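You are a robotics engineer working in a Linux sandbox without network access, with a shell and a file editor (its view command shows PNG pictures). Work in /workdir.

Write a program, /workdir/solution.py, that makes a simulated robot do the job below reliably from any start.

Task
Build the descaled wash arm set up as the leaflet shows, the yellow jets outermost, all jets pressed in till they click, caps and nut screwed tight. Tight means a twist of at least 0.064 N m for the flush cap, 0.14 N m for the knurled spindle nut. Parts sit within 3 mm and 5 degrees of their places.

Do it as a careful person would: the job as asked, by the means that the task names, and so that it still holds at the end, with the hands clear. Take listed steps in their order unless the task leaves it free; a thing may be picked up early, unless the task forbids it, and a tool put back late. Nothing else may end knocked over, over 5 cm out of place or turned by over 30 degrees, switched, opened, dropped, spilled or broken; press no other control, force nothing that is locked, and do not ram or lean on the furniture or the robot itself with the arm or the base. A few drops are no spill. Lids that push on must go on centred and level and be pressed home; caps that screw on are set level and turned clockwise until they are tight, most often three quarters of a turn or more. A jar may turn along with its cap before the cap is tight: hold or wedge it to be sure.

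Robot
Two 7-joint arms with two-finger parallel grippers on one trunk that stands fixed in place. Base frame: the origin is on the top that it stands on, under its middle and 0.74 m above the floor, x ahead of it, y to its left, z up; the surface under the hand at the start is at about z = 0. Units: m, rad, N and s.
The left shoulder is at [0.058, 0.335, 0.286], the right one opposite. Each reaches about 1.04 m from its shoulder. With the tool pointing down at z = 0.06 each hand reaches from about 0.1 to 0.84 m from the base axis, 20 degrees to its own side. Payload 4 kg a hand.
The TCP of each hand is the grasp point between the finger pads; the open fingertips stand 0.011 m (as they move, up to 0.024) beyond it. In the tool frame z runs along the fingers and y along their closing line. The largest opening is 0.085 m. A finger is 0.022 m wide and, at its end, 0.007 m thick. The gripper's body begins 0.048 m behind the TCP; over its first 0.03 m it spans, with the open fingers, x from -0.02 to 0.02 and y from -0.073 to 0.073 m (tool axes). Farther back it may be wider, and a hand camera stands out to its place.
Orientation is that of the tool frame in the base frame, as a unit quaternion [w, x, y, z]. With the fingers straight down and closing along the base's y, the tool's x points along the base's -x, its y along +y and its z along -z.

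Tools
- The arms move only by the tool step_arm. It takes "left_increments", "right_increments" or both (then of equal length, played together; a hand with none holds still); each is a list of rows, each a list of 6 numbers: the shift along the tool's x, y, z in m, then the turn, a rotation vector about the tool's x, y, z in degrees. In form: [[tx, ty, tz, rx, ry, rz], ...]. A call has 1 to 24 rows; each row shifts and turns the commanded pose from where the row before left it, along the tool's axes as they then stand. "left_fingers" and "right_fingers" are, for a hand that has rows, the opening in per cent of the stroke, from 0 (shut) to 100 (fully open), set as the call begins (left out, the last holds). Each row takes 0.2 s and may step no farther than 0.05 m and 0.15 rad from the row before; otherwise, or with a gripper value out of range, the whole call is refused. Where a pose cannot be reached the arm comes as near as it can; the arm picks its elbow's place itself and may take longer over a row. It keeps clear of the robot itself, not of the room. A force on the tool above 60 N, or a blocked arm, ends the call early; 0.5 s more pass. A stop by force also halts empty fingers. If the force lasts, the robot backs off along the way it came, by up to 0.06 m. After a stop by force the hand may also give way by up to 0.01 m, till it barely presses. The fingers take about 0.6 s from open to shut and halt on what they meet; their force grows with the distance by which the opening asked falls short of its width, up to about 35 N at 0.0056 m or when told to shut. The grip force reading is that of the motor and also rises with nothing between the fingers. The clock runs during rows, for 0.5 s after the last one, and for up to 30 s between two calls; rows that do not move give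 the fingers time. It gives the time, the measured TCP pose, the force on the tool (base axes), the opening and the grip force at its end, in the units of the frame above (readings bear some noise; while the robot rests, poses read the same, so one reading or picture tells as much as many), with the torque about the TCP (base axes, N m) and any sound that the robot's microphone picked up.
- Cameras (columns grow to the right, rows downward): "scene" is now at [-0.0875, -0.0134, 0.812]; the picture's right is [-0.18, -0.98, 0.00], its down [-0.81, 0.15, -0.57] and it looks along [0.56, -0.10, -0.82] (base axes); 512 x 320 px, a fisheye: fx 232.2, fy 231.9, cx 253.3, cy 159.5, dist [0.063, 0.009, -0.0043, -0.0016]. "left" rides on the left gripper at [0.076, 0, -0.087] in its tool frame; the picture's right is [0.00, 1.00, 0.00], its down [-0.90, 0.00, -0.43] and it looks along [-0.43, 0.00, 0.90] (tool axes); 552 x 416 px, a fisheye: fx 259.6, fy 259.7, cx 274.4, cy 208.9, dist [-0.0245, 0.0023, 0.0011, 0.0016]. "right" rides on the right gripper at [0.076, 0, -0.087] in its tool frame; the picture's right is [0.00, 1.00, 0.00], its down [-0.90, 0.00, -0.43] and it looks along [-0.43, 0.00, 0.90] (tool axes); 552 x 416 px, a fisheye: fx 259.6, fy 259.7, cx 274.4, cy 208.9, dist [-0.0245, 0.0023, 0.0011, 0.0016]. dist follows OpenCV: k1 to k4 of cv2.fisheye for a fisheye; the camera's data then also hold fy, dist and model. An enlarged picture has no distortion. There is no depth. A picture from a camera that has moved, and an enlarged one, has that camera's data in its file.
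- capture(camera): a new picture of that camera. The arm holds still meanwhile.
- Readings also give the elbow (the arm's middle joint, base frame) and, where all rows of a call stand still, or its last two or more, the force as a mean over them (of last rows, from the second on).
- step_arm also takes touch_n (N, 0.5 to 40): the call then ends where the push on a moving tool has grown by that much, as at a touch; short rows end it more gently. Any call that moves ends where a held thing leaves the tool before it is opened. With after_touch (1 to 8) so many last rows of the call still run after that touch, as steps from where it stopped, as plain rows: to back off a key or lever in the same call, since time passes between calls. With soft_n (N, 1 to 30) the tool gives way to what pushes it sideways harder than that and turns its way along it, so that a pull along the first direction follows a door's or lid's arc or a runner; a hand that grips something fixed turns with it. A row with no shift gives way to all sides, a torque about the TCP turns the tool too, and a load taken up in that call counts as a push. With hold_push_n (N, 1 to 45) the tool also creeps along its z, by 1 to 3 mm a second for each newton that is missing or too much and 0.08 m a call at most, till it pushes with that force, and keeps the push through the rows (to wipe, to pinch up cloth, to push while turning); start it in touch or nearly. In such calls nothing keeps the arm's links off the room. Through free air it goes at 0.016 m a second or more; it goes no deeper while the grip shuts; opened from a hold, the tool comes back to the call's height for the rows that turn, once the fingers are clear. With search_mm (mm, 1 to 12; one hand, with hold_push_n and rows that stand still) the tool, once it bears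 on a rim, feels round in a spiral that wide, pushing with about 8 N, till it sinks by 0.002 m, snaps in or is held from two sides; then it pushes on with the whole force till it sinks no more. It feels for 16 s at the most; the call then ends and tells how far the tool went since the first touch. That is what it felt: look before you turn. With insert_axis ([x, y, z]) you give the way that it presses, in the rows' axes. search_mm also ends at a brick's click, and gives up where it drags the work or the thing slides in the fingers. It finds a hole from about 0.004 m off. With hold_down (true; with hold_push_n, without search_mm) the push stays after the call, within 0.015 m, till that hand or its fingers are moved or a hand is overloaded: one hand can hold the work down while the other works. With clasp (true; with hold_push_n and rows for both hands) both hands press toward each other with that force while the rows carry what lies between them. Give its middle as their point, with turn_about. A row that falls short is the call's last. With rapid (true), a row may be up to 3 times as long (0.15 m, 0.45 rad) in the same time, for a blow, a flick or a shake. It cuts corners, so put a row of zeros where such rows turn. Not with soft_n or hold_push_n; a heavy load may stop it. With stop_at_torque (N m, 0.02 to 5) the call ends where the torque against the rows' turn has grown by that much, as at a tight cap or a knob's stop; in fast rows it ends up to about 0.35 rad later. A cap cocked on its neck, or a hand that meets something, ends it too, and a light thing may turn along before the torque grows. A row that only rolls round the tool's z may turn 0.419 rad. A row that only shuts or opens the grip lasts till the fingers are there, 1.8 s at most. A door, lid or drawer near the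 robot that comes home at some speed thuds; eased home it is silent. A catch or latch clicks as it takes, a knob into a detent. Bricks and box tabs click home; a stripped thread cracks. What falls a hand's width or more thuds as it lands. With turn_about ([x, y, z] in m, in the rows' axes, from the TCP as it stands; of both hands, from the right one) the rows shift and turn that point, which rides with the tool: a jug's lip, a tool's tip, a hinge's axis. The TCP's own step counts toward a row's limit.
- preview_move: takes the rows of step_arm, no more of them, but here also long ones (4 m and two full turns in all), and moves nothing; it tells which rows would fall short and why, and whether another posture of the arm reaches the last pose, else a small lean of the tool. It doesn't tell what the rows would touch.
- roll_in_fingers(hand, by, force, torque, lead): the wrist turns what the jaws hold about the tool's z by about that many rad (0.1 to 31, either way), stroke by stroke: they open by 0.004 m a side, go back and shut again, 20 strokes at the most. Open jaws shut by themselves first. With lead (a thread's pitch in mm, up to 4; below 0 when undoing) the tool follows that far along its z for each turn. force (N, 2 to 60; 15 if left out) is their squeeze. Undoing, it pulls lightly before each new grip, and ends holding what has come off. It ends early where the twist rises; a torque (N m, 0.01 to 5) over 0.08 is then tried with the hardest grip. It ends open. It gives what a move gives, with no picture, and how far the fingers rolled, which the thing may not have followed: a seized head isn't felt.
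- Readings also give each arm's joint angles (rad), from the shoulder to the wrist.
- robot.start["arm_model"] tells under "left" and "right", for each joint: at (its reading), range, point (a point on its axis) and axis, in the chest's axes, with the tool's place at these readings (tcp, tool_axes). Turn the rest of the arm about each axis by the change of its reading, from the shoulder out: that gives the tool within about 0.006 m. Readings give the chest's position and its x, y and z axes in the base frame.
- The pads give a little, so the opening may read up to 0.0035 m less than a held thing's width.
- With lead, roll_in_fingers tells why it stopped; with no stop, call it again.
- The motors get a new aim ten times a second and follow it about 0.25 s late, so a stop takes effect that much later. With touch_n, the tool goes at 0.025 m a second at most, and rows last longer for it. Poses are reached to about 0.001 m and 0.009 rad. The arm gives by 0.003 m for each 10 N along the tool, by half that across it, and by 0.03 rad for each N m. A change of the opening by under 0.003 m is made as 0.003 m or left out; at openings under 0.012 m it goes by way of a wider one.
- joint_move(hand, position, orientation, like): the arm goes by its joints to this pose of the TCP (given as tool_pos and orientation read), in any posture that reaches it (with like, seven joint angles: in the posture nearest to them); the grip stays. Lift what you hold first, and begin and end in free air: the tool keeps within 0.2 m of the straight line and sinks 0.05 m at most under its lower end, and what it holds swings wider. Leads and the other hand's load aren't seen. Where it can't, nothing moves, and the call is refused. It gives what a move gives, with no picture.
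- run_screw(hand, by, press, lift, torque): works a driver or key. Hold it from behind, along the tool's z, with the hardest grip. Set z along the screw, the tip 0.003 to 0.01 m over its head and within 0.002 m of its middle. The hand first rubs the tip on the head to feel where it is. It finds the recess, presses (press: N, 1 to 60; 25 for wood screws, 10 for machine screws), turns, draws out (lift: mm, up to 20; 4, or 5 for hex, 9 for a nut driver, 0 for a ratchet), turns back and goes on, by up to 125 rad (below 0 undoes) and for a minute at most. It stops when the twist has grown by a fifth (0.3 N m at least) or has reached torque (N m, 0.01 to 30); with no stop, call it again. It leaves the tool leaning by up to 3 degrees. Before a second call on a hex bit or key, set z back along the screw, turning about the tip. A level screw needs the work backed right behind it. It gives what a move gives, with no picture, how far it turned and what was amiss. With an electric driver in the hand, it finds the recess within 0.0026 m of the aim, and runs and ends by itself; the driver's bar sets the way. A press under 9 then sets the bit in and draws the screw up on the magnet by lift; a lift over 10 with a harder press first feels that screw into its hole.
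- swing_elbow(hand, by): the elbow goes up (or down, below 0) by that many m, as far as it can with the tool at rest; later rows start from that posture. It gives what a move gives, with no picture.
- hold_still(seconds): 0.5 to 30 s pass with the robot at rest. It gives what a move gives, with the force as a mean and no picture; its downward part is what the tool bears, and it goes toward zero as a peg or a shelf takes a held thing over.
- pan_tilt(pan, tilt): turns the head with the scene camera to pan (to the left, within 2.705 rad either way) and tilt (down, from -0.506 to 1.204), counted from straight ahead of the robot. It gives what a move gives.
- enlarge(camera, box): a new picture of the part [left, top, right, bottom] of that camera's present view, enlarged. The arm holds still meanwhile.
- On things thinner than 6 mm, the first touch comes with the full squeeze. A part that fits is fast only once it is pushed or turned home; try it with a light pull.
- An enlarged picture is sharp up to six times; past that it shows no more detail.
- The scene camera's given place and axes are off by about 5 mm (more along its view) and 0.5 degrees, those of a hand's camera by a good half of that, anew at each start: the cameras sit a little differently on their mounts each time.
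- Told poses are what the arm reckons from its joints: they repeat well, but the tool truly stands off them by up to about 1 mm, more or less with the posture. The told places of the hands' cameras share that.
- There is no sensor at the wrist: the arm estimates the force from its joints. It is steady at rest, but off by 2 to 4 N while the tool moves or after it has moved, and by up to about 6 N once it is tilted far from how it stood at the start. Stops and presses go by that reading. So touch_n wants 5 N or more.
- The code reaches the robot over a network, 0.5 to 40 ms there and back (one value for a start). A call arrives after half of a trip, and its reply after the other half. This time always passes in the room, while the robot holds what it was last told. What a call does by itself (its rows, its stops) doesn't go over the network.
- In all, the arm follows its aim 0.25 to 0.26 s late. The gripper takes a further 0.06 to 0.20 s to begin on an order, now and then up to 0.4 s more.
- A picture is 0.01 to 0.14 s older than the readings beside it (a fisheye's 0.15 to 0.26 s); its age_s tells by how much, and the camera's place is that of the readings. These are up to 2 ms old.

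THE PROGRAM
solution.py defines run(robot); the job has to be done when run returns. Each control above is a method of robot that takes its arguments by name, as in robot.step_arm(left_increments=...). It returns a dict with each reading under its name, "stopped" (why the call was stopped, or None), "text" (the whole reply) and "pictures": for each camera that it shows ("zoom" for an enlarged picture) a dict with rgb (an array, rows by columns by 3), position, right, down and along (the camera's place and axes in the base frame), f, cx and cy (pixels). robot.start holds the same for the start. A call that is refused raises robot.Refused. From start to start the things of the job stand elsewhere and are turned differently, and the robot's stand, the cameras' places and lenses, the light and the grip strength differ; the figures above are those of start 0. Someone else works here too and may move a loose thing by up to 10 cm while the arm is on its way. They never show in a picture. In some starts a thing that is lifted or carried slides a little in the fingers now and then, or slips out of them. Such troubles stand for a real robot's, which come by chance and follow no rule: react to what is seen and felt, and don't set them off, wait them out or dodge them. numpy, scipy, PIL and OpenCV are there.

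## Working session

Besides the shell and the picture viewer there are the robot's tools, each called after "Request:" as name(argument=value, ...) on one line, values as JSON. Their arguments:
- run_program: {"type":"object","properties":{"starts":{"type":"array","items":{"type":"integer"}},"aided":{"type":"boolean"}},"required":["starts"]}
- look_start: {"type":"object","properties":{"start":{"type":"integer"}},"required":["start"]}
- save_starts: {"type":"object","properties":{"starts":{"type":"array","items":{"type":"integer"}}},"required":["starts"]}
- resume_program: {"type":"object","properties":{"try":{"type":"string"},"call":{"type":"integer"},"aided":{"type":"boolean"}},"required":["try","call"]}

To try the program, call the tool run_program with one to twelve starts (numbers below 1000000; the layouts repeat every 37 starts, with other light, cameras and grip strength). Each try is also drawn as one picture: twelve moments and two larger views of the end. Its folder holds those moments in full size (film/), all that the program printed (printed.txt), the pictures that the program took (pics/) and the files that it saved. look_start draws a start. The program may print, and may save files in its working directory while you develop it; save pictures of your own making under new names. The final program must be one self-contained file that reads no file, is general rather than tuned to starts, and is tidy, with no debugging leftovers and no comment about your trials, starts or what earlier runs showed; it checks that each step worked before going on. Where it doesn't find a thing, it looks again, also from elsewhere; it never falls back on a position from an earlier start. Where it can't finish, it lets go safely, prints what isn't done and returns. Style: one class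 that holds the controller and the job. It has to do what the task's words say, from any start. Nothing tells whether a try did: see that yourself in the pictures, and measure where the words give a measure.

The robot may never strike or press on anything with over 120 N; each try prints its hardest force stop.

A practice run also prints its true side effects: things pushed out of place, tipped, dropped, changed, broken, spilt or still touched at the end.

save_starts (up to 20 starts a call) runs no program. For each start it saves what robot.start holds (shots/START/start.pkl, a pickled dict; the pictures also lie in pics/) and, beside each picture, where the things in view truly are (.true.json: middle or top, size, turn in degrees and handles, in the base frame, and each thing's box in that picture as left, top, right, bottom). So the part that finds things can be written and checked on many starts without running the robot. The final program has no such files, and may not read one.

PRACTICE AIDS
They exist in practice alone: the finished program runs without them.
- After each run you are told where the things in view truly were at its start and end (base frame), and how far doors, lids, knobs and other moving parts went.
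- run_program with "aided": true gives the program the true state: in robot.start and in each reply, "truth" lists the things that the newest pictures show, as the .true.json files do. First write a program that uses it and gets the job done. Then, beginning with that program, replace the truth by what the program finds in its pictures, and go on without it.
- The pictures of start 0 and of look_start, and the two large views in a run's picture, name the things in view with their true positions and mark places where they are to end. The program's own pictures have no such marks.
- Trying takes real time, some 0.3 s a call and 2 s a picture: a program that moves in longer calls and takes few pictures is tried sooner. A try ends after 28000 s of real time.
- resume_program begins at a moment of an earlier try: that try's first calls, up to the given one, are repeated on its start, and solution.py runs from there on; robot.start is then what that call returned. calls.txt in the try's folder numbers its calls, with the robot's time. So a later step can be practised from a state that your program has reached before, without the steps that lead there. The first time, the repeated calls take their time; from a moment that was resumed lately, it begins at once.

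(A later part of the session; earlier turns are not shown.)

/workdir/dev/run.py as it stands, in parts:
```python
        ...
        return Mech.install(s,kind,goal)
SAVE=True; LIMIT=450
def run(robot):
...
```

View /tmp/v.png

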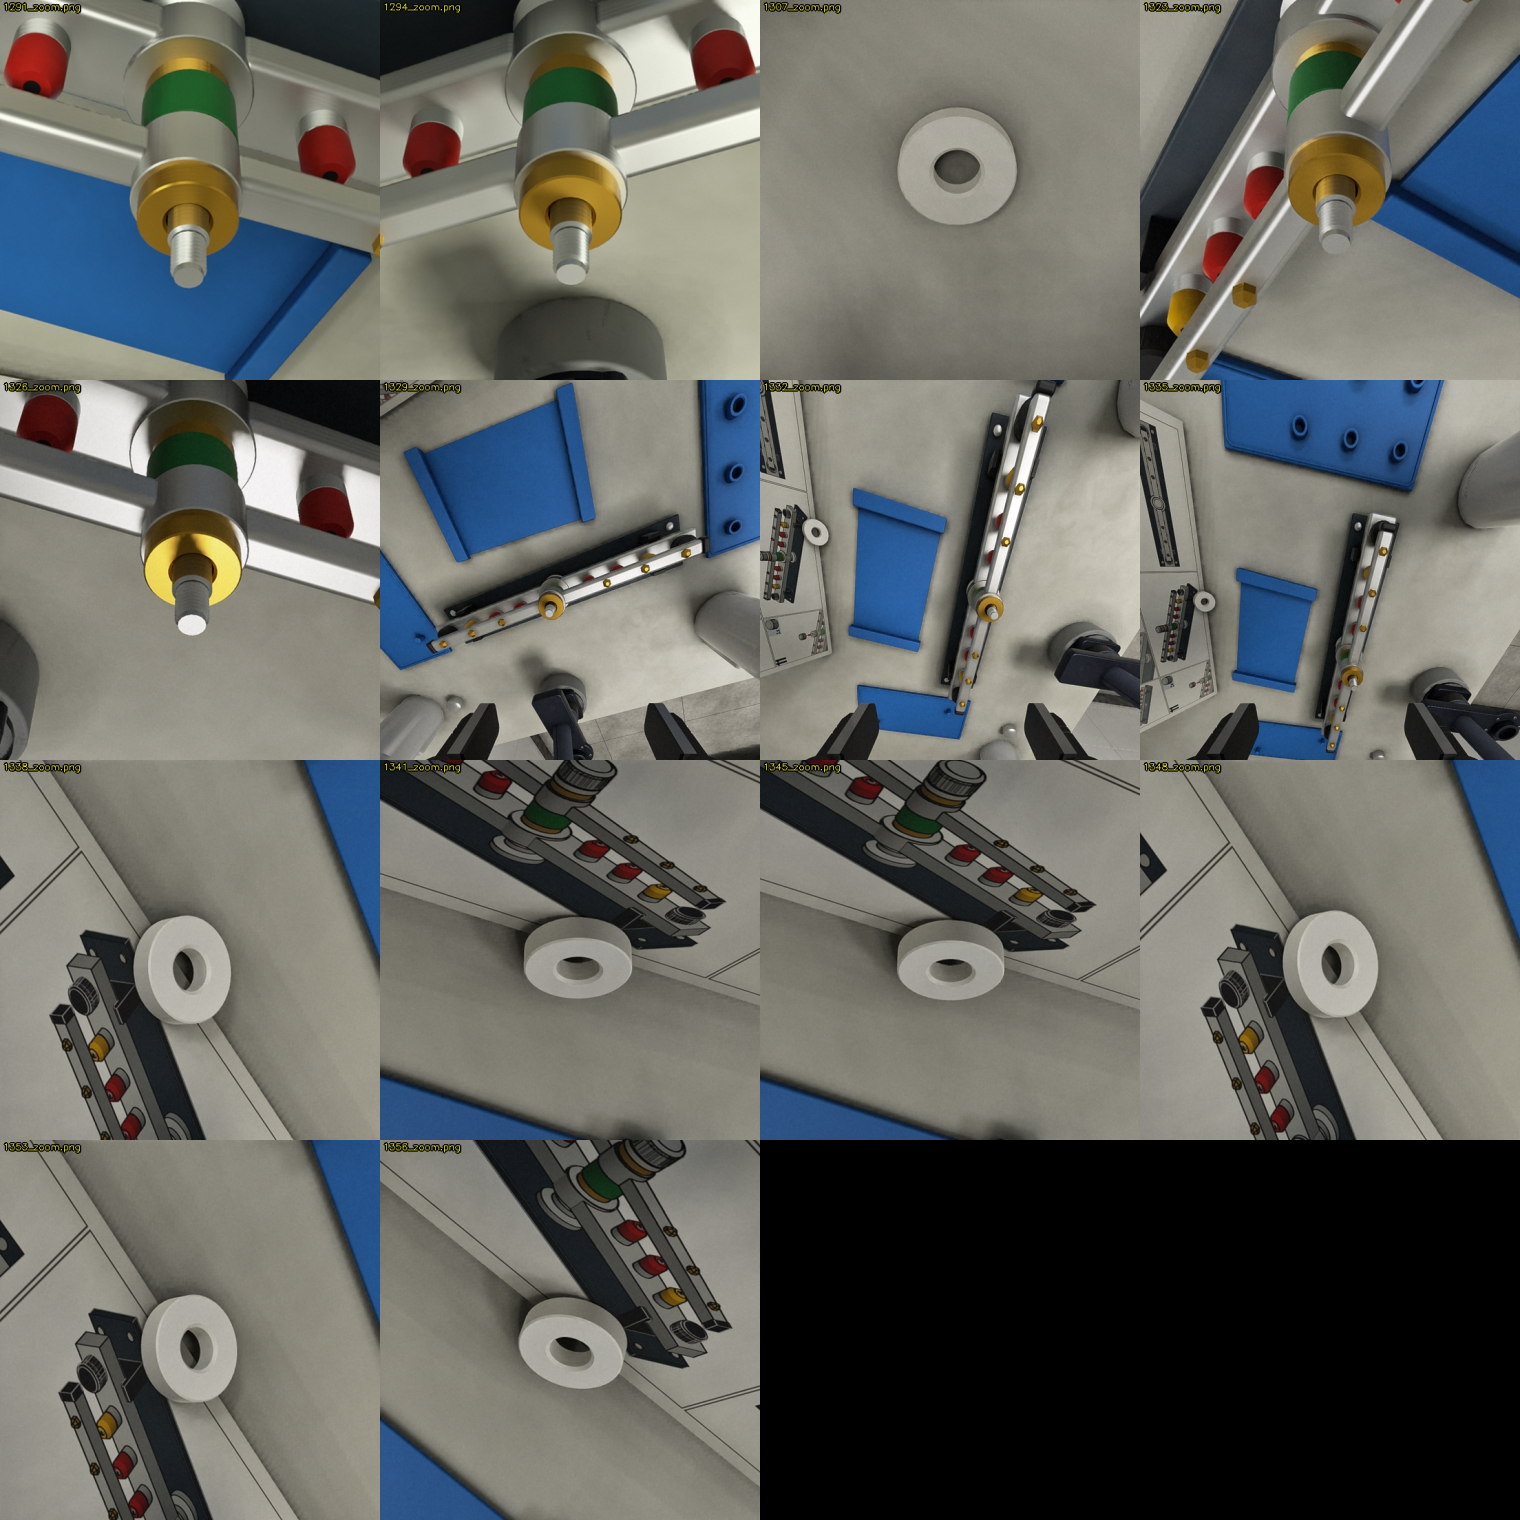

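Request:
save_starts(starts=[28,35])

```text
shots/28: start.pkl, pics/000_scene.true.json, pics/000_right.true.json, pics/000_left.true.json
shots/35: start.pkl, pics/000_scene.true.json, pics/000_right.true.json, pics/000_left.true.json
```

```bash
cd /workdir; cp -r src dev/src_040; cp solution.py dev/final_040.py; ./mk; sed -i 's/^SAVE=True; LIMIT=450/SAVE=True; LIMIT=450/' solution.py; tail -3 solution.py; cat src/00_head.py | sed -n 58,287p
```

```text
    LOG.close(); LEGS.close()
import sys
RESUME=None
}
# The blue boards: the stretch of the plate's y in which each is sought, its half length and width, its blocks as
# x and y ranges and top, and its posts as x, y, radius and top.
BOARDS = [
    Record(zone=(-470, -140), size=(125, 62.5), blocks=[((-125, 125), (-62.5, 62.5), 8.5)],
           posts=[(x, y, 9, 19) for x in (-93, -31, 31) for y in (-30, 30)]),
    Record(zone=(140, 470), size=(125, 62.5), blocks=[((-125, 125), (-62.5, 62.5), 8.5)],
           posts=[(80, 32, 5.5, 24), (-80, -32, 5.5, 24)]),
    Record(zone=(-210, 210), size=(62, 110), posts=[],
           blocks=[((-60, 60), (-100, 100), 5), ((-65, 65), (90, 110), 14), ((-65, 65), (-110, -90), 14)]),
]
# The leaflet leans back from its lower edge. Its boldest print, as strokes from and to (up the sheet, along it).
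LEAFLET_LEAN, LEAFLET_HEIGHT, LEAFLET_REACH = 29.0, 302.0, 211.0
LEAFLET_PRINT = [((40, -50), (40, -192)), ((60, -50), (60, -192)), ((58, 100), (23, -16)), ((288, 200), (288, 20)),
                 ((236, 197), (218, 134))]
# The leaflet's steps: the part, its place along the plate and the height of its foot.
STEPS = [('washer', 0, 30), ('wide arm', 0, 38), ('bush', 0, 44), ('red jet', -52, 59), ('red jet', 52, 59),
         ('red jet', -92, 59), ('red jet', 92, 59), ('yellow jet', -132, 59), ('yellow jet', 132, 59),
         ('cap', -178, 58), ('cap', 178, 58), ('spacer', 0, 71), ('thin arm', 0, 95), ('bush', 0, 101),
         ('washer', 0, 128), ('nut', 0, 137)]
PRESSED = ('bush', 'red jet', 'yellow jet')
STARTED = {'bush': 18, 'red jet': 4, 'yellow jet': 4, 'cap': 5.5, 'nut': 12}  # the height left to press or to screw
TWISTS = {'cap': 0.15, 'nut': 0.25}  # N m, well over what counts as tight
PITCHES = {'cap': 2.0, 'nut': 1.5}
SWEEP = [(-70, -360), (210, -360), (210, -120), (-90, -120), (-90, 120), (210, 120), (210, 360), (-70, 360)]
OUTSKIRTS = [(-120, -640), (160, -640), (400, -520), (400, 380), (160, 500), (-120, 500), (-220, 0)]
LOOKALIKES = (('red jet',), ('yellow jet', 'bush'), ('spacer',), ('cap', 'washer', 'nut'))
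HAND_OUTLINE = np.array([(0, 0, 0, 40), (0, 40, -55, 42), (0, -40, -55, 42), (0, 0, -110, 60), (75, 0, -105, 35),
                         (50, 0, -152, 52), (0, 0, -200, 52), (0, 0, -260, 52)])  # spheres in the tool frame
MAST = np.array([(0, 0, 90), (-160, 0, 735)])  # the pole that bears the scene camera
SPINDLE_TOP, THREAD_FOOT, CRADLE_TOP, SHOULDER_TOP = 151.0, 136.0, 57.0, 30.0
ON_TABLE, ON_ARM = 13.0, 68.0  # heights of the middles of loose parts
LEFT_WALL, BACK_WALL, TABLE_EDGE = 595.0, 520.0, -300.0  # in the plate's frame


def unit(vector):
    vector = np.asarray(vector, float)
    return vector / np.maximum(np.linalg.norm(vector, axis=-1, keepdims=True), 1e-12)


def frame(origin=(0, 0, 0), axes=np.eye(3)):
    """Pose(s) from origin(s) and rotation(s)."""
    origin, axes = np.asarray(origin, float), np.asarray(axes, float)
    pose = np.zeros(np.broadcast_shapes(origin.shape[:-1], axes.shape[:-2]) + (4, 4))
    pose[..., :3, :3], pose[..., :3, 3], pose[..., 3, 3] = axes, origin, 1
    return pose


def turned(axis, degrees):
    """Pose(s) turned about an axis through the origin."""
    return frame(axes=Rotation.from_rotvec(np.multiply.outer(degrees, axis), degrees=True).as_matrix())


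def raised(pose, height):
    return frame(np.multiply.outer(height, UP)) @ pose


def carry(pose, points):
    """Points given in a frame, in that frame's parent."""
    return np.asarray(points, float) @ np.swapaxes(pose[..., :3, :3], -1, -2) + (
        pose[:3, 3] if pose.ndim == 2 else pose[..., None, :3, 3])


def along(origin, axis):
    """Frame with z on the axis and x as far up as it can be."""
    axis = unit(axis)
    side = unit(np.cross(axis, UP if abs(axis[2]) < 0.9999 else EX))
    return frame(origin, np.column_stack([np.cross(side, axis), side, axis]))


def table_grid(pose, x, y, pitch, height):
    """Level grid of points in a frame; rows run along its x, columns along its y."""
    return carry(pose, np.stack(np.meshgrid(np.arange(*x, pitch), np.arange(*y, pitch), [height], indexing='ij'),
                                axis=-1)[:, :, 0])


def angle_between(first, second):
    return np.degrees(np.arccos(np.clip(np.sum(unit(first) * unit(second), axis=-1), -1, 1)))


def block(pose, x, y, z, rounding=0.0):
    """Solid that spans the given (from, to) ranges in a frame, with rounded upright edges."""
    spans = np.sort([x, y, z]).astype(float)
    centre, half = carry(pose, spans.mean(axis=1)), np.ptp(spans, axis=1) / 2
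    extent = np.abs(pose[:3, :3]) @ half
    return Record(centre=centre, axes=pose[:3, :3], half=half - (rounding, rounding, 0), rounding=rounding,
                  low=centre - extent, high=centre + extent)


def post(pose, x, y, radius, z):
    return block(pose, (x - radius, x + radius), (y - radius, y + radius), z, radius)


def solid_distance(solid, points):
    x, y, z = (np.abs((points - solid.centre) @ solid.axes) - solid.half).T
    flat = np.hypot(np.maximum(x, 0), np.maximum(y, 0)) + np.minimum(np.maximum(x, y), 0) - solid.rounding
    return np.hypot(np.maximum(flat, 0), np.maximum(z, 0)) + np.minimum(np.maximum(flat, z), 0)


def sphere_gaps(centres, radii, solids, far=FAR):
    """Gap from each sphere to the nearest solid."""
    points, radii = centres.reshape(-1, 3), np.broadcast_to(radii, centres.shape[:-1]).ravel()
    gaps = np.full(len(points), far)
    if len(points):
        low, high = points.T - (radii + far), points.T + (radii + far)
        least, most = low.min(axis=1), high.max(axis=1)
        for solid in solids:
            if (least < solid.high).all() and (most > solid.low).all():
                near = np.flatnonzero(low[2] < solid.high[2])
                for k in (1, 0):
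                    near = near[(low[k, near] < solid.high[k]) & (high[k, near] > solid.low[k])]
                gaps[near] = np.minimum(gaps[near], solid_distance(solid, points[near]) - radii[near])
    return gaps.reshape(centres.shape[:-1])


def segment_distance(points, start, end):
    run, offset = end - start, points - start
    share = np.clip(np.sum(offset * run, axis=-1) / np.maximum(np.sum(run * run, axis=-1), 1e-9), 0, 1)
    return np.linalg.norm(offset - share[..., None] * run, axis=-1)


def fingertip(opening):
    """How far the fingertips stand beyond the TCP."""
    return math.sqrt(57.05 ** 2 - (opening / 2 - 5) ** 2) - 32.3


def hand_spheres(opening):
    """The fingers and the rest of the hand as spheres (x, y, z, radius) in the tool frame."""
    tip, face = fingertip(opening), opening / 2
    finger = [(x, face + 3.5, tip - z, 3.5) for x in (-7.5, -2.5, 2.5, 7.5) for z in (3.5, 9, 15, 22, 30)]
    finger += [(x, face + y, tip - 0.5, 0.5) for x in (-10.5, 0, 10.5) for y in (0.5, 6.5)]
    finger += [(0, face + 6.5, tip - z, 7) for z in (13, 21, 29)]
    finger += [(x, face + 12, tip - 7, 1) for x in (-6, 6)]
    side = [(x, y, z, 9) for x in (-12.5, 0, 12.5) for y, z in np.linspace((14, -75), (face + 8, tip - 44), 5)]
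    side += [(0, y, z, 15) for y, z in np.linspace((face + 18, tip - 50), (51, -80), 3)]
    side += [(0, 34, -84, 17), (0, 14, -62, 16), (0, 26, -68, 16), (0, 14, -85, 22)]
    side += [(-47, 8, -91, 13), (-47, 8, -110, 13), (-30, 8, -91, 13), (62, 30, -152, 22), (24, 14, -112, 14),
             (-24, 14, -112, 14), (0, 27, -112, 14)]
    middle = [(0, 0, -62, 16), (28, 0, -112, 14), (80, 0, -98, 26), (55, 0, -118, 20), (62, 0, -152, 22),
              (0, 0, -140, 44), (0, 0, -175, 50), (0, 0, -215, 52), (0, 0, -260, 54), (0, 0, -309, 62)]
    mirror = (1, -1, 1, 1)
    return np.vstack([finger, np.multiply(finger, mirror)]), np.vstack([side, np.multiply(side, mirror), middle])


def lathe(profile, circles, x=0, y=0, bore=0):
    """Round piece of a figure, with the circles that show on it; both as (radius, height)."""
    return Record(profile=np.array(profile, float), circles=circles, spot=np.array([x, y, 0.0]), bore=bore)


def figure(pitch, lathes, box=None, rounding=0.0):
    """What a thing looks like: round pieces and perhaps a box with rounded edges. Its circles are kept as points,
    pitch apart, each with the circle's direction there."""
    circles = []
    for piece in lathes:
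        for radius, height in piece.circles:
            out = turned(UP, np.linspace(0, 360, 8 + round(6 * radius / pitch), endpoint=False))[:, :3, 0]
            circles.append(np.hstack([piece.spot + radius * out + height * UP, np.cross(UP, out)]))
    height = max(piece.profile[-1, 1] for piece in lathes)
    return Record(pitch=pitch, lathes=lathes, circles=np.vstack(circles), height=height, rounding=rounding,
                  box=box and np.array(box, float) + (rounding, -rounding))


def strokes(start, end, pitch):
    """Points along a line, each with the line's direction."""
    count = max(1, round(np.linalg.norm(end - start) / pitch))
    return np.hstack([start + np.outer(np.arange(0.5, count) / count, end - start),
                      np.tile(unit(end - start), (count, 1))])


def outlines(thing, eye):
    """Yields the straight outlines of a figure, as seen from a place in its frame."""
    for piece in thing.lathes:
        x, y, z = eye - piece.spot
        for (lower, low), (upper, high) in zip(piece.profile, piece.profile[1:]):
            cos = (lower + (upper - lower) * (z - low) / (high - low)) / (math.hypot(x, y) + 1e-9) if high > low else 1
            for turn in math.atan2(y, x) + math.acos(cos) * np.array([-1, 1]) if abs(cos) < 1 else ():
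                out = np.array([math.cos(turn), math.sin(turn), 0])
                yield strokes(piece.spot + lower * out + low * UP, piece.spot + upper * out + high * UP, thing.pitch)
    if thing.box is not None:
        middle = thing.box.mean(axis=1)
        for start, end in itertools.combinations(np.array(list(itertools.product(*thing.box))), 2):
            faces = np.sign((start + end) / 2 - middle)
            if np.count_nonzero(faces) == 2 and np.sum((eye - start) * faces > 0) == 1:
                out = unit(np.cross(end - start, eye - start))
                out *= thing.rounding * np.sign(out @ faces)
                yield strokes(start + out, end + out, 2 * thing.pitch)


def visible(thing, points, eye):
    """Which points of a figure it does not itself hide from a place in its frame."""
    rays = points[:, None] + unit(eye - points)[:, None] * (1.8 * thing.height * np.linspace(0.09, 1, 16)[:, None] ** 2)
    inside = np.zeros(rays.shape[:2], bool)
    if thing.box is not None:
        inside |= ((rays > thing.box[:, 0]) & (rays < thing.box[:, 1])).all(axis=2)
    for piece in thing.lathes:
        radii, heights = piece.profile.T
        out = np.hypot(*(rays - piece.spot).T[:2]).T
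        inside |= (out >= piece.bore) & (out < np.interp(rays[..., 2], heights, radii, 0, 0) - 0.03)
    return ~inside.any(axis=1)


def visible_edges(thing, eye):
    edges = np.vstack([thing.circles, *outlines(thing, eye)])
    edges = edges[visible(thing, edges[:, :3], eye)]
    return edges[:, :3], edges[:, 3:]


SIDES = list(itertools.product((-1, 1), repeat=2))
FIGURES = {kind: figure(1.5, [lathe(shape.profile, shape.circles, bore=shape.bore)]) for kind, shape in SHAPES.items()}
FIGURES['plate'] = figure(
    2, [lathe([(22, 18), (14, 19), (14, 30), (6, 30), (6, 136), (5, 136), (5, 151)],
              [(22, 18), (14, 30.1), (3.9, 151.3)])]
    + [lathe([(0, 10)], [(4.9, 11.7)], 24 * x, 185 * y) for x, y in SIDES], ((-35, 35), (-200, 200), (0, 10)), 2)
FIGURES['wide arm'] = figure(
    2.5, [lathe([(22.8, 0), (22.8, 23)], [(22.8, 23), (10.5, 23)])]
    + [lathe([(9.3, 20), (9.3, 29.4)], [(9.3, 29.4), (5.3, 28.8)], y=side * y, bore=7)
       for side in (-1, 1) for y in (52, 92, 132)]
    + [lathe([(8.5, 20), (8.5, 29)], [(5.5, 29)], y=side * 178) for side in (-1, 1)],
    ((-18, 18), (-199.5, 199.5), (1, 19.5)), 3)
FIGURES['thin arm'] = figure(
    2.5, [lathe([(16.8, 0), (16.8, 23.6)], [(16.8, 23.6), (10.8, 23.6)])]
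    + [lathe([(4.6, 17.8), (2, 23.8)], [(4.6, 18.8)], y=side * y) for side in (-1, 1) for y in (70, 115, 160)],
    ((-8, 8), (-187.5, 187.5), (2, 14)), 2)
TILTS = np.array([turned(UP, yaw) @ turned(EY, tilt) for tilt in range(0, 181, 15) for yaw in np.linspace(
    0, 360, max(1, round(24 * math.sin(math.radians(tilt)))), endpoint=False)])
CAMERA = frame((76, 0, -87)) @ turned(EY, -25.5) @ turned(UP, 90)  # a hand camera in the tool frame


class Trouble(Exception):
    """A step did not work."""
```

Request:
run_program(starts=[28,35], aided=true)

```text
start 28: the program ran to its end; ended at 2710 s after 1361 calls; force stops 0; side effects: none; picture: runs/042_start28/film.png
truly, at the start (base frame, m): wide wash arm middle [0.322, -0.051, 0.029], turned -95.0 degrees; thin rinse arm middle [0.392, -0.057, 0.026], turned -95.0 degrees; thrust washer middle [0.216, 0.007, 0.014], turned -19.0 degrees; thrust washer middle [0.187, 0.121, 0.014], turned -61.0 degrees; hub bush middle [0.407, 0.336, 0.014], turned 119.0 degrees; hub bush middle [0.457, 0.223, 0.014], turned -156.0 degrees; hub spacer middle [0.275, 0.217, 0.02], turned 123.0 degrees; drive jet middle [0.106, -0.192, 0.01], turned 116.0 degrees; wash jet middle [0.203, -0.498, 0.01], turned -127.0 degrees; wash jet middle [0.295, -0.477, 0.01], turned 133.0 degrees; wash jet middle [0.146, -0.25, 0.01], turned -46.0 degrees; wash jet middle [0.188, -0.261, 0.02], turned 35.0 degrees; drive jet middle [0.186, -0.097, 0.02], turned -76.0 degrees; flush cap middle [0.163, -0.167, 0.014], turned -147.0 degrees; flush cap middle [0.492, -0.373, 0.009], turned -82.0 degrees; knurled spindle nut middle [0.057, 0.237, 0.011], turned 66.0 degrees
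truly, at the end (base frame, m): wide wash arm middle [0.21, -0.069, 0.053], turned -90.0 degrees; thin rinse arm middle [0.211, -0.071, 0.107], turned -90.0 degrees; thrust washer middle [0.21, -0.07, 0.034], turned -40.0 degrees; thrust washer middle [0.21, -0.07, 0.132], turned -80.0 degrees; hub bush middle [0.21, -0.07, 0.115], turned 29.0 degrees; hub bush middle [0.21, -0.07, 0.058], turned 175.0 degrees; hub spacer middle [0.21, -0.069, 0.083], turned 39.0 degrees; drive jet middle [0.209, -0.201, 0.072], turned -31.0 degrees; wash jet middle [0.21, -0.121, 0.072], turned -45.0 degrees; wash jet middle [0.21, -0.017, 0.072], turned 29.0 degrees; wash jet middle [0.21, 0.023, 0.072], turned 41.0 degrees; wash jet middle [0.21, -0.161, 0.072], turned 9.0 degrees; drive jet middle [0.211, 0.063, 0.072], turned 40.0 degrees; flush cap middle [0.209, -0.247, 0.067], turned 153.0 degrees; flush cap middle [0.211, 0.109, 0.067], turned 83.0 degrees; knurled spindle nut middle [0.21, -0.07, 0.148], turned -54.0 degrees
DONE

start 35: the program ran to its end; ended at 2359 s after 1421 calls; force stops 0; side effects: none; picture: runs/042_start35/film.png
truly, at the start (base frame, m): wide wash arm middle [0.374, -0.099, 0.029], turned -91.0 degrees; thin rinse arm middle [0.444, -0.1, 0.026], turned -91.0 degrees; thrust washer middle [0.405, 0.312, 0.004], turned 11.0 degrees; thrust washer middle [0.521, 0.143, 0.004], turned 95.0 degrees; hub bush middle [0.303, 0.291, 0.014], turned -77.0 degrees; hub bush middle [0.179, 0.142, 0.014], turned -17.0 degrees; hub spacer middle [0.476, 0.285, 0.012], turned -29.0 degrees; drive jet middle [0.327, -0.519, 0.01], turned -133.0 degrees; wash jet middle [0.323, -0.178, 0.01], turned -131.0 degrees; wash jet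 middle [0.488, -0.431, 0.01], turned -107.0 degrees; wash jet middle [0.201, -0.386, 0.013], turned -164.0 degrees; wash jet middle [0.188, -0.495, 0.01], turned -16.0 degrees; drive jet middle [0.479, -0.507, 0.01], turned -178.0 degrees; flush cap middle [0.32, -0.335, 0.009], turned 43.0 degrees; flush cap middle [0.431, -0.386, 0.017], turned -72.0 degrees; knurled spindle nut middle [0.654, 0.128, 0.011], turned 87.0 degrees
truly, at the end (base frame, m): wide wash arm middle [0.26, -0.119, 0.053], turned -90.0 degrees; thin rinse arm middle [0.444, -0.1, 0.026], turned -91.0 degrees; thrust washer middle [0.405, 0.312, 0.004], turned 11.0 degrees; thrust washer middle [0.26, -0.12, 0.034], turned 24.0 degrees; hub bush middle [0.303, 0.291, 0.014], turned -77.0 degrees; hub bush middle [0.26, -0.119, 0.058], turned 12.0 degrees; hub spacer middle [0.476, 0.285, 0.012], turned -29.0 degrees; drive jet middle [0.26, -0.251, 0.072], turned -60.0 degrees; wash jet middle [0.26, -0.067, 0.072], turned -23.0 degrees; wash jet middle [0.26, -0.027, 0.072], turned 40.0 degrees; wash jet middle [0.26, -0.211, 0.072], turned 116.0 degrees; wash jet middle [0.26, -0.171, 0.072], turned -31.0 degrees; drive jet middle [0.26, 0.013, 0.072], turned 15.0 degrees; flush cap middle [0.101, 0.12, 0.014], turned 30.0 degrees; flush cap middle [0.259, -0.297, 0.067], turned 4.0 degrees; knurled spindle nut middle [0.654, 0.128, 0.011], turned 87.0 degrees
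FAILED 10 RuntimeError('too long')
```

```bash
cd /workdir; awk '/=== STEP cap/{f=1} f' runs/042_start35/log.txt | cut -c1-220 | head -110; ls runs/042_start35/state*
```

```text
[839 1372] === STEP cap (0.1 -178.8 58.0|0.00 0.00 1.00 y0.00) cpu 76
[839 1372] ASIDE cap (59.8 -214.9 20.0|0.02 0.00 -1.00 y-0.06)
[839 1372] take cap right (120, 1) open 44.2 cost 2.2 (59.8 -214.9 20.0|0.02 0.00 -1.00 y-0.06)
[853 1396]    hover fit 0.66 [106] [-0.33  0.13  0.01] gap 28.1
[859 1406]    grip sup 0.54 v[107] 18 moved [-0.33  0.46  0.16] [-0.05  0.74 -0.08] (-135.5 127.7 39.8|-0.50 -0.87 -0.01 y24.84) TRUE (-131.5 115.4 39.2|-0.95 0.33 -0.02 y-19.05)[0.023, 0.055]
[863 1410]    lower to 19.1 left 0.3 (-135.0 127.6 19.4|-0.51 -0.86 0.00 y52.40) F [-0.7  0.3  0.2] 
[864 1412]    lower to 13.1 left 1.2 (-134.6 127.9 14.3|-0.51 -0.86 0.00 y48.98) F [-1.1 -0.5  3.3] 
[875 1436] measure cap True sup 0.66 v[108, 109] (-133.7 126.0 14.7|-0.50 -0.87 -0.03 y60.14) TRUE (-130.2 113.8 14.0|-0.87 0.50 0.00 y-30.05)[0.0, 0.028]
[875 1436] aside done True
[875 1436] ASIDE cap (171.1 -266.1 8.6|-0.00 -0.00 1.00 y-47.59)
[875 1436] take cap right (0, 1) open 44.2 cost 0.4 (171.1 -266.1 8.6|-0.00 -0.00 1.00 y-47.59)
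[889 1460]    hover fit 0.85 [110] [ 0.31 -0.19 -0.13] gap 27.7
[895 1466]    grip sup 0.79 v[111] 1 moved [-0.44  0.46  0.76] [-0.05 -0.31 -0.  ] (239.5 78.6 25.1|0.00 0.00 1.00 y44.89) TRUE (240.0 78.9 25.0|0.00 0.00 1.00 y-0.05)[0.025, 0.043]
[899 1470]    lower to 5.0 left -1.1 (239.6 79.3 3.9|0.00 0.00 1.00 y44.89) F [-0.6 -1.2 -0.6] 
[900 1472]    lower to -1.0 left 0.6 (240.3 80.0 -0.4|0.00 0.00 1.00 y44.89) F [0.  0.3 0.7] 
[909 1486] measure cap True sup 0.80 v[112, 113] (240.3 80.0 0.3|-0.00 -0.00 1.00 y50.70) TRUE (241.0 79.9 0.0|0.00 0.00 1.00 y-0.05)[0.0, 0.018]
[909 1486] aside done True
[909 1486] take cap left (0, 1) open 44.2 cost 0.8 (240.3 80.0 0.3|-0.00 -0.00 1.00 y50.70)
[914 1506] LEG left [0.775, 0.012, -1.206, 0.417, 0.033, 0.475, -1.679] [0.701, 0.0, -0.001, 0.196, 0.009, 0.152, -1.491] now [0.19, 0.019, -0.618, 0.182, 0.185, 0.147, -1.562] other [0.546, -0.312, 2.309, 1.306, 0.033, 
[926 1523]    hover fit 0.87 [114] [ 0.26 -0.   -0.04] gap 27.7
[932 1529]    grip sup 0.73 v[115] 1 moved [-0.27 -0.47  0.67] [-0.01 -0.28 -0.  ] (-10.8 -189.0 91.7|0.01 0.01 1.00 y45.05) TRUE (-10.4 -188.8 92.0|0.02 0.00 1.00 y2.95)[0.092, 0.11]
[935 1532]    base 0.72 (-1.1 0.3 37.9|0.00 0.00 1.00 y0.15) spin (-0.6 -177.7 57.9|0.00 0.00 1.00 y44.93)
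[936 1533]    lower to 72.0 left -0.3 (0.1 -177.9 71.7|0.00 -0.00 1.00 y44.95) F [1.5 0.5 1.4] 
[939 1536]    lower to 65.0 left 1.0 (-0.8 -177.8 66.0|0.00 -0.00 1.00 y44.95) F [0.  0.2 1.8] 
[940 1538]    lower to 57.0 left 5.0 (-0.9 -177.8 62.0|-0.00 0.00 1.00 y44.95) F [ 0.2 -0.1  2.3] stop
[941 1539]    step_arm None stopped in row 2 (left hand): the torque grew by the amount asked; the (-0.5 -177.8 90.2|0.01 -0.00 -1.00 y38.48) F [ 0.6 -1.   2.1] M [0.23, 0.01, -0.15] q [ 1.27  1.03  0.02  0.87 -0.01  1.2
[949 1606]    roll_in_fingers 12.584 the twist at the wrist rose to the torque asked for (0.0 -176.8 86.1|-0.01 -0.00 -1.00 y-79.50) F [ 0.4 -0.4  0.6] M [0.16, 0.18, -0.05] q [ 1.18  1.05 -0.22  0.87  0.19  1.24  0.03]
[950 1618]    roll_in_fingers 0.035 the twist at the wrist rose to the torque asked for (0.1 -177.0 86.1|-0.00 -0.00 -1.00 y-88.35) F [-0.5 -2.   0.7] M [0.43, -0.08, -0.04] q [ 1.17  1.05 -0.25  0.86  0.23  1.25  0.17]
[951 1630]    roll_in_fingers 0.035 the twist at the wrist rose to the torque asked for (-0.4 -177.5 86.3|0.00 0.00 -1.00 y83.05) F [-0.5 -0.4  1.5] M [0.02, 0.03, -0.24] q [ 1.16  1.06 -0.28  0.86  0.25  1.25  0.31]
[954 1633] tightened True
[962 1654] measure cap True sup 0.79 v[116, 117] (-0.5 -177.8 58.3|-0.00 0.00 1.00 y0.00) TRUE (-1.3 -176.8 58.0|0.00 0.00 1.00 y-0.05)[0.058, 0.076]
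[962 1654] === STEP cap (-0.9 177.2 58.0|0.00 0.00 1.00 y0.00) cpu 85
[962 1654] ASIDE cap (-133.7 126.0 14.7|-0.50 -0.87 -0.03 y60.14)
[962 1654] take cap right (120, 0) open 44.2 cost 0.6 (-133.7 126.0 14.7|-0.50 -0.87 -0.03 y60.14)
[983 1705]    hover fit 0.65 [118] [-0.09 -0.    0.08] gap 28.1
[987 1709]    grip sup 0.82 v[119] 1 moved [ 0.43 -0.51  0.31] [ 0.01  1.48 -0.02] (-132.4 183.7 38.5|-0.86 -0.50 0.03 y32.13) TRUE (-144.4 171.5 37.7|0.50 0.87 0.03 y59.95)[0.023, 0.053]
[991 1712]    lower to 19.1 left -0.2 (-131.7 183.8 18.9|-0.87 -0.50 0.00 y68.90) F [-1.6  1.3 -1.6] 
[992 1714]    lower to 13.1 left 1.5 (-131.8 184.1 14.6|-0.87 -0.50 0.00 y68.90) F [-2.1  1.3  2.3] 
[1001 1729] measure cap True sup 0.70 v[120, 121] (-133.2 187.3 14.3|-0.86 -0.50 -0.01 y31.58) TRUE (-136.4 175.5 14.0|-0.50 0.87 0.00 y-60.05)[-0.003, 0.031]
[1001 1729] aside done True
[1001 1729] ASIDE cap (-133.2 187.3 14.3|-0.86 -0.50 -0.01 y31.58)
[1001 1729] take cap right (120, 0) open 44.2 cost 0.5 (-133.2 187.3 14.3|-0.86 -0.50 -0.01 y31.58)
[1011 1746]    hover fit 0.67 [122] [0.12 0.11 0.17] gap 27.1
[1016 1749]    grip sup 0.85 v[123] 1 moved [ 0.14 -0.57  0.25] [ 0.04  0.71 -0.07] (-132.4 203.4 39.3|-0.87 -0.50 0.01 y18.40) TRUE (-136.2 191.1 38.8|-0.41 0.91 0.02 y-66.05)[0.022, 0.056]
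[1020 1752]    lower to 19.1 left -0.7 (-133.0 203.8 18.4|-0.87 -0.50 -0.00 y88.79) F [-1.5  1.8 -0.8] 
[1021 1754]    lower to 13.1 left 1.3 (-132.8 204.1 14.4|-0.87 -0.50 -0.00 y88.79) F [-1.8  0.8  0.8] 
[1031 1771] measure cap True sup 0.64 v[124, 125] (-132.8 203.8 14.2|-0.87 -0.49 -0.00 y37.06) TRUE (-135.4 192.5 14.0|-0.50 0.87 0.00 y-60.05)[-0.002, 0.031]
[1031 1771] aside done True
[1031 1771] ASIDE cap (-132.8 203.8 14.2|-0.87 -0.49 -0.00 y37.06)
[1031 1771] take cap right (120, 0) open 44.2 cost 0.5 (-132.8 203.8 14.2|-0.87 -0.49 -0.00 y37.06)
[1044 1791]    hover fit 0.65 [126] [0.31 0.38 0.18] gap 27.1
[1049 1794]    grip sup 0.85 v[127] 1 moved [ 0.18 -0.44  0.27] [ 0.04  0.5  -0.07] (-132.9 224.4 38.5|-0.86 -0.50 0.01 y72.30) TRUE (-135.8 212.3 37.8|-0.45 0.89 0.02 y-63.05)[0.022, 0.055]
[1053 1798]    lower to 19.1 left -0.1 (-134.1 224.2 19.0|-0.86 -0.50 0.00 y30.95) F [-2.1  3.2 -1.7] 
[1054 1800]    lower to 13.1 left 1.1 (-133.0 223.7 14.2|-0.86 -0.50 0.00 y30.95) F [-1.3  0.7  1.6] 
[1063 1815] measure cap True sup 0.65 v[128, 129] (-132.7 223.6 14.3|-0.87 -0.50 -0.01 y29.35) TRUE (-136.4 212.5 14.0|-0.50 0.87 0.00 y-60.05)[-0.002, 0.031]
[1063 1815] aside done True
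[1063 1815] ASIDE cap (-132.7 223.6 14.3|-0.87 -0.50 -0.01 y29.35)
[1063 1815] take cap right (105, 0) open 44.2 cost 0.3 (-132.7 223.6 14.3|-0.87 -0.50 -0.01 y29.35)
[1075 1833]    hover fit 0.72 [130] [-0.13  0.21 -0.05] gap 27.1
[1080 1836]    grip sup 0.89 v[131] 1 moved [-0.02 -0.56  1.12] [ 0.07 -0.02 -0.24] (-132.6 224.0 37.5|-0.87 -0.50 0.00 y-25.47) TRUE (-135.7 212.3 38.0|-0.47 0.88 0.00 y-62.05)[0.022, 0.055]
[1084 1839]    lower to 19.1 left -0.0 (-132.7 224.6 19.1|-0.87 -0.50 -0.00 y38.32) F [-1.1  1.2 -1.3] 
[1085 1841]    lower to 13.1 left 0.1 (-132.6 225.4 13.2|-0.87 -0.50 -0.00 y38.32) F [0.1 0.9 0.2] 
[1095 1858] measure cap True sup 0.66 v[132, 133] (-132.2 225.4 14.4|-0.86 -0.50 -0.01 y34.33) TRUE (-135.4 213.5 14.0|-0.50 0.87 0.00 y-60.05)[-0.002, 0.031]
[1095 1858] aside done True
[1095 1858] ASIDE cap (-132.2 225.4 14.4|-0.86 -0.50 -0.01 y34.33)
[1095 1858] take cap right (105, 0) open 44.2 cost 0.3 (-132.2 225.4 14.4|-0.86 -0.50 -0.01 y34.33)
[1108 1884]    hover fit 0.72 [134] [ 0.    0.01 -0.05] gap 27.1
[1113 1887]    grip sup 0.91 v[135] 1 moved [-0.23 -0.39  1.02] [ 0.01  0.05 -0.05] (-131.7 224.1 38.0|-0.87 -0.50 0.00 y-88.89) TRUE (-134.5 212.4 39.0|-0.48 0.88 0.00 y-61.05)[0.022, 0.055]
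[1117 1891]    lower to 19.1 left 0.7 (-131.6 224.8 19.8|-0.87 -0.50 0.00 y16.60) F [-1.2  0.5 -0.4] 
[1118 1893]    lower to 13.1 left 0.2 (-131.9 224.5 13.3|-0.87 -0.50 0.00 y16.60) F [-0.9  0.6  0.4] 
[1127 1904] measure cap True sup 0.66 v[136, 137] (-131.8 224.3 14.2|-0.87 -0.50 -0.01 y37.25) TRUE (-135.4 212.5 14.0|-0.50 0.87 0.00 y-60.05)[-0.002, 0.031]
[1127 1904] aside done True
[1133 1912] measure cap True sup 0.67 v[138, 139] (-131.8 224.1 14.3|-0.87 -0.50 -0.01 y29.67) TRUE (-135.4 212.5 14.0|-0.50 0.87 0.00 y-60.05)[-0.002, 0.031]
[1133] TROUBLE fitting the cap: no cap is found that a hand can take
[1134 1915] === STEP cap (-0.9 177.2 58.0|0.00 0.00 1.00 y0.00) cpu 104
[1134 1915] ASIDE cap (-131.8 224.1 14.3|-0.87 -0.50 -0.01 y29.67)
[1134 1915] take cap right (90, 1) open 44.2 cost 0.2 (-131.8 224.1 14.3|-0.87 -0.50 -0.01 y29.67)
[1148 1941]    hover fit 0.68 [140] [-0.06  0.04 -0.1 ] gap 27.1
[1153 1948]    grip sup 0.70 v[141] 1 moved [-1.2   0.2   1.04] [-0.   -0.02  0.  ] (-142.9 227.1 38.9|0.50 -0.86 0.00 y83.90) TRUE (-130.1 224.8 40.0|-0.87 -0.50 0.00 y29.95)[0.023, 0.056]
[1157 1952]    lower to 19.1 left -0.6 (-144.6 227.0 18.5|0.50 -0.86 -0.00 y35.35) F [-0.6 -0.4  0.1] 
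[1158 1954]    lower to 13.1 left 0.7 (-144.3 227.4 13.8|0.50 -0.86 -0.00 y35.35) F [-0.6  1.1 -0.8] 
[1167 1968] measure cap True sup 0.65 v[142, 143] (-145.5 227.2 14.2|0.51 -0.86 0.02 y-59.91) TRUE (-133.1 224.8 14.0|-0.87 -0.50 0.00 y29.95)[-0.003, 0.032]
[1167 1968] aside done True
[1167 1968] ASIDE cap (-145.5 227.2 14.2|0.51 -0.86 0.02 y-59.91)
[1167 1968] take cap right (90, 1) open 44.2 cost 0.2 (-145.5 227.2 14.2|0.51 -0.86 0.02 y-59.91)
[1179 1988]    hover fit 0.60 [144] [-0.01 -0.19 -0.04] gap 27.7
[1184 1992]    grip sup 0.68 v[145] 1 moved [-0.31  0.36  1.22] [-0.    0.59  0.03] (-144.3 228.2 37.2|0.50 -0.87 -0.00 y-71.82) TRUE (-132.2 227.1 38.2|-0.85 -0.53 -0.02 y31.95)[0.02, 0.055]
[1188 1996]    lower to 19.1 left -0.3 (-144.0 227.8 18.8|0.50 -0.87 0.00 y66.55) F [-0.8 -0.4 -0.4] 
[1189 1997]    lower to 13.1 left 0.1 (-143.3 228.0 13.2|0.50 -0.87 0.00 y69.29) F [-1.4  0.1 -0.1] 
[1198 2011] measure cap True sup 0.67 v[146, 147] (-140.9 230.6 14.3|0.49 -0.87 0.01 y-55.94) TRUE (-128.1 227.8 14.0|-0.87 -0.50 0.00 y29.95)[0.0, 0.028]
[1198 2011] aside done True
[1198 2011] ASIDE cap (-140.9 230.6 14.3|0.49 -0.87 0.01 y-55.94)
[1198 2011] take cap right (90, 1) open 44.2 cost 0.2 (-140.9 230.6 14.3|0.49 -0.87 0.01 y-55.94)
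[1210 2031]    hover fit 0.59 [148] [ 0.02 -0.03 -0.08] gap 28.1
[1213 2034]    grip sup 0.70 v[149] 1 moved [-0.17  0.01  1.51] [-0.    0.5   0.02] (-147.8 244.4 37.4|0.87 -0.50 -0.01 y-22.76) TRUE (-141.5 250.3 38.2|0.07 -1.00 -0.02 y-86.05)[0.024, 0.053]
[1216 2037]    lower to 19.1 left -0.5 (-148.0 244.0 18.6|0.87 -0.50 -0.00 y-68.16) F [-0.4  1.2 -0.2] 
[1217 2039]    lower to 13.1 left 0.7 (-148.3 244.0 13.8|0.87 -0.50 -0.00 y-68.16) F [-0.2 -0.3  0.4] 
[1227 2054] measure cap True sup 0.63 v[150, 151] (-151.9 239.9 14.1|0.87 -0.50 0.00 y-30.15) TRUE (-139.4 244.1 14.0|-0.50 -0.87 0.00 y59.95)[-0.004, 0.033]
[1227 2054] aside done True
[1227 2054] ASIDE cap (-151.9 239.9 14.1|0.87 -0.50 0.00 y-30.15)
[1227 2054] take cap right (90, 1) open 44.2 cost 0.2 (-151.9 239.9 14.1|0.87 -0.50 0.00 y-30.15)
[1239 2076]    hover fit 0.62 [152] [ 0.09 -0.02 -0.05] gap 28.1
[1244 2079]    grip sup 0.72 v[153] 1 moved [-0.4  -0.13  0.78] [0.   0.01 0.01] (-167.3 243.6 38.8|0.86 -0.51 0.00 y-83.97) TRUE (-155.4 248.1 40.0|-0.50 -0.87 0.00 y59.95)[0.021, 0.059]
[1248 2082]    lower to 19.1 left -0.1 (-168.3 244.8 19.0|0.87 -0.50 -0.01 y-60.77) F [-0.2  0.4  0.8] 
[1249 2084]    lower to 13.1 left -0.0 (-167.9 244.3 13.1|0.87 -0.50 -0.01 y-70.30) F [-0.6 -0.3  0.1] 
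[1259 2099] measure cap True sup 0.62 v[154, 155] (-168.5 244.7 14.3|0.86 -0.51 0.00 y36.20) TRUE (-156.4 249.1 14.0|-0.50 -0.87 0.00 y59.95)[-0.005, 0.033]
[1259 2099] aside done True
[1259 2099] ASIDE cap (-168.5 244.7 14.3|0.86 -0.51 0.00 y36.20)
[1259 2099] take cap right (90, 1) open 44.2 cost 0.2 (-168.5 244.7 14.3|0.86 -0.51 0.00 y36.20)
[1271 2121]    hover fit 0.62 [156] [ 0.06 -0.06 -0.08] gap 27.7
runs/042_start35/state_0215.pkl
runs/042_start35/state_0263.pkl
runs/042_start35/state_0312.pkl
runs/042_start35/state_0421.pkl
runs/042_start35/state_0481.pkl
runs/042_start35/state_0564.pkl
runs/042_start35/state_0645.pkl
runs/042_start35/state_0728.pkl
runs/042_start35/state_0781.pkl
runs/042_start35/state_0839.pkl
runs/042_start35/state_0962.pkl
runs/042_start35/state_1134.pkl
runs/042_start35/state_1299.pkl
```

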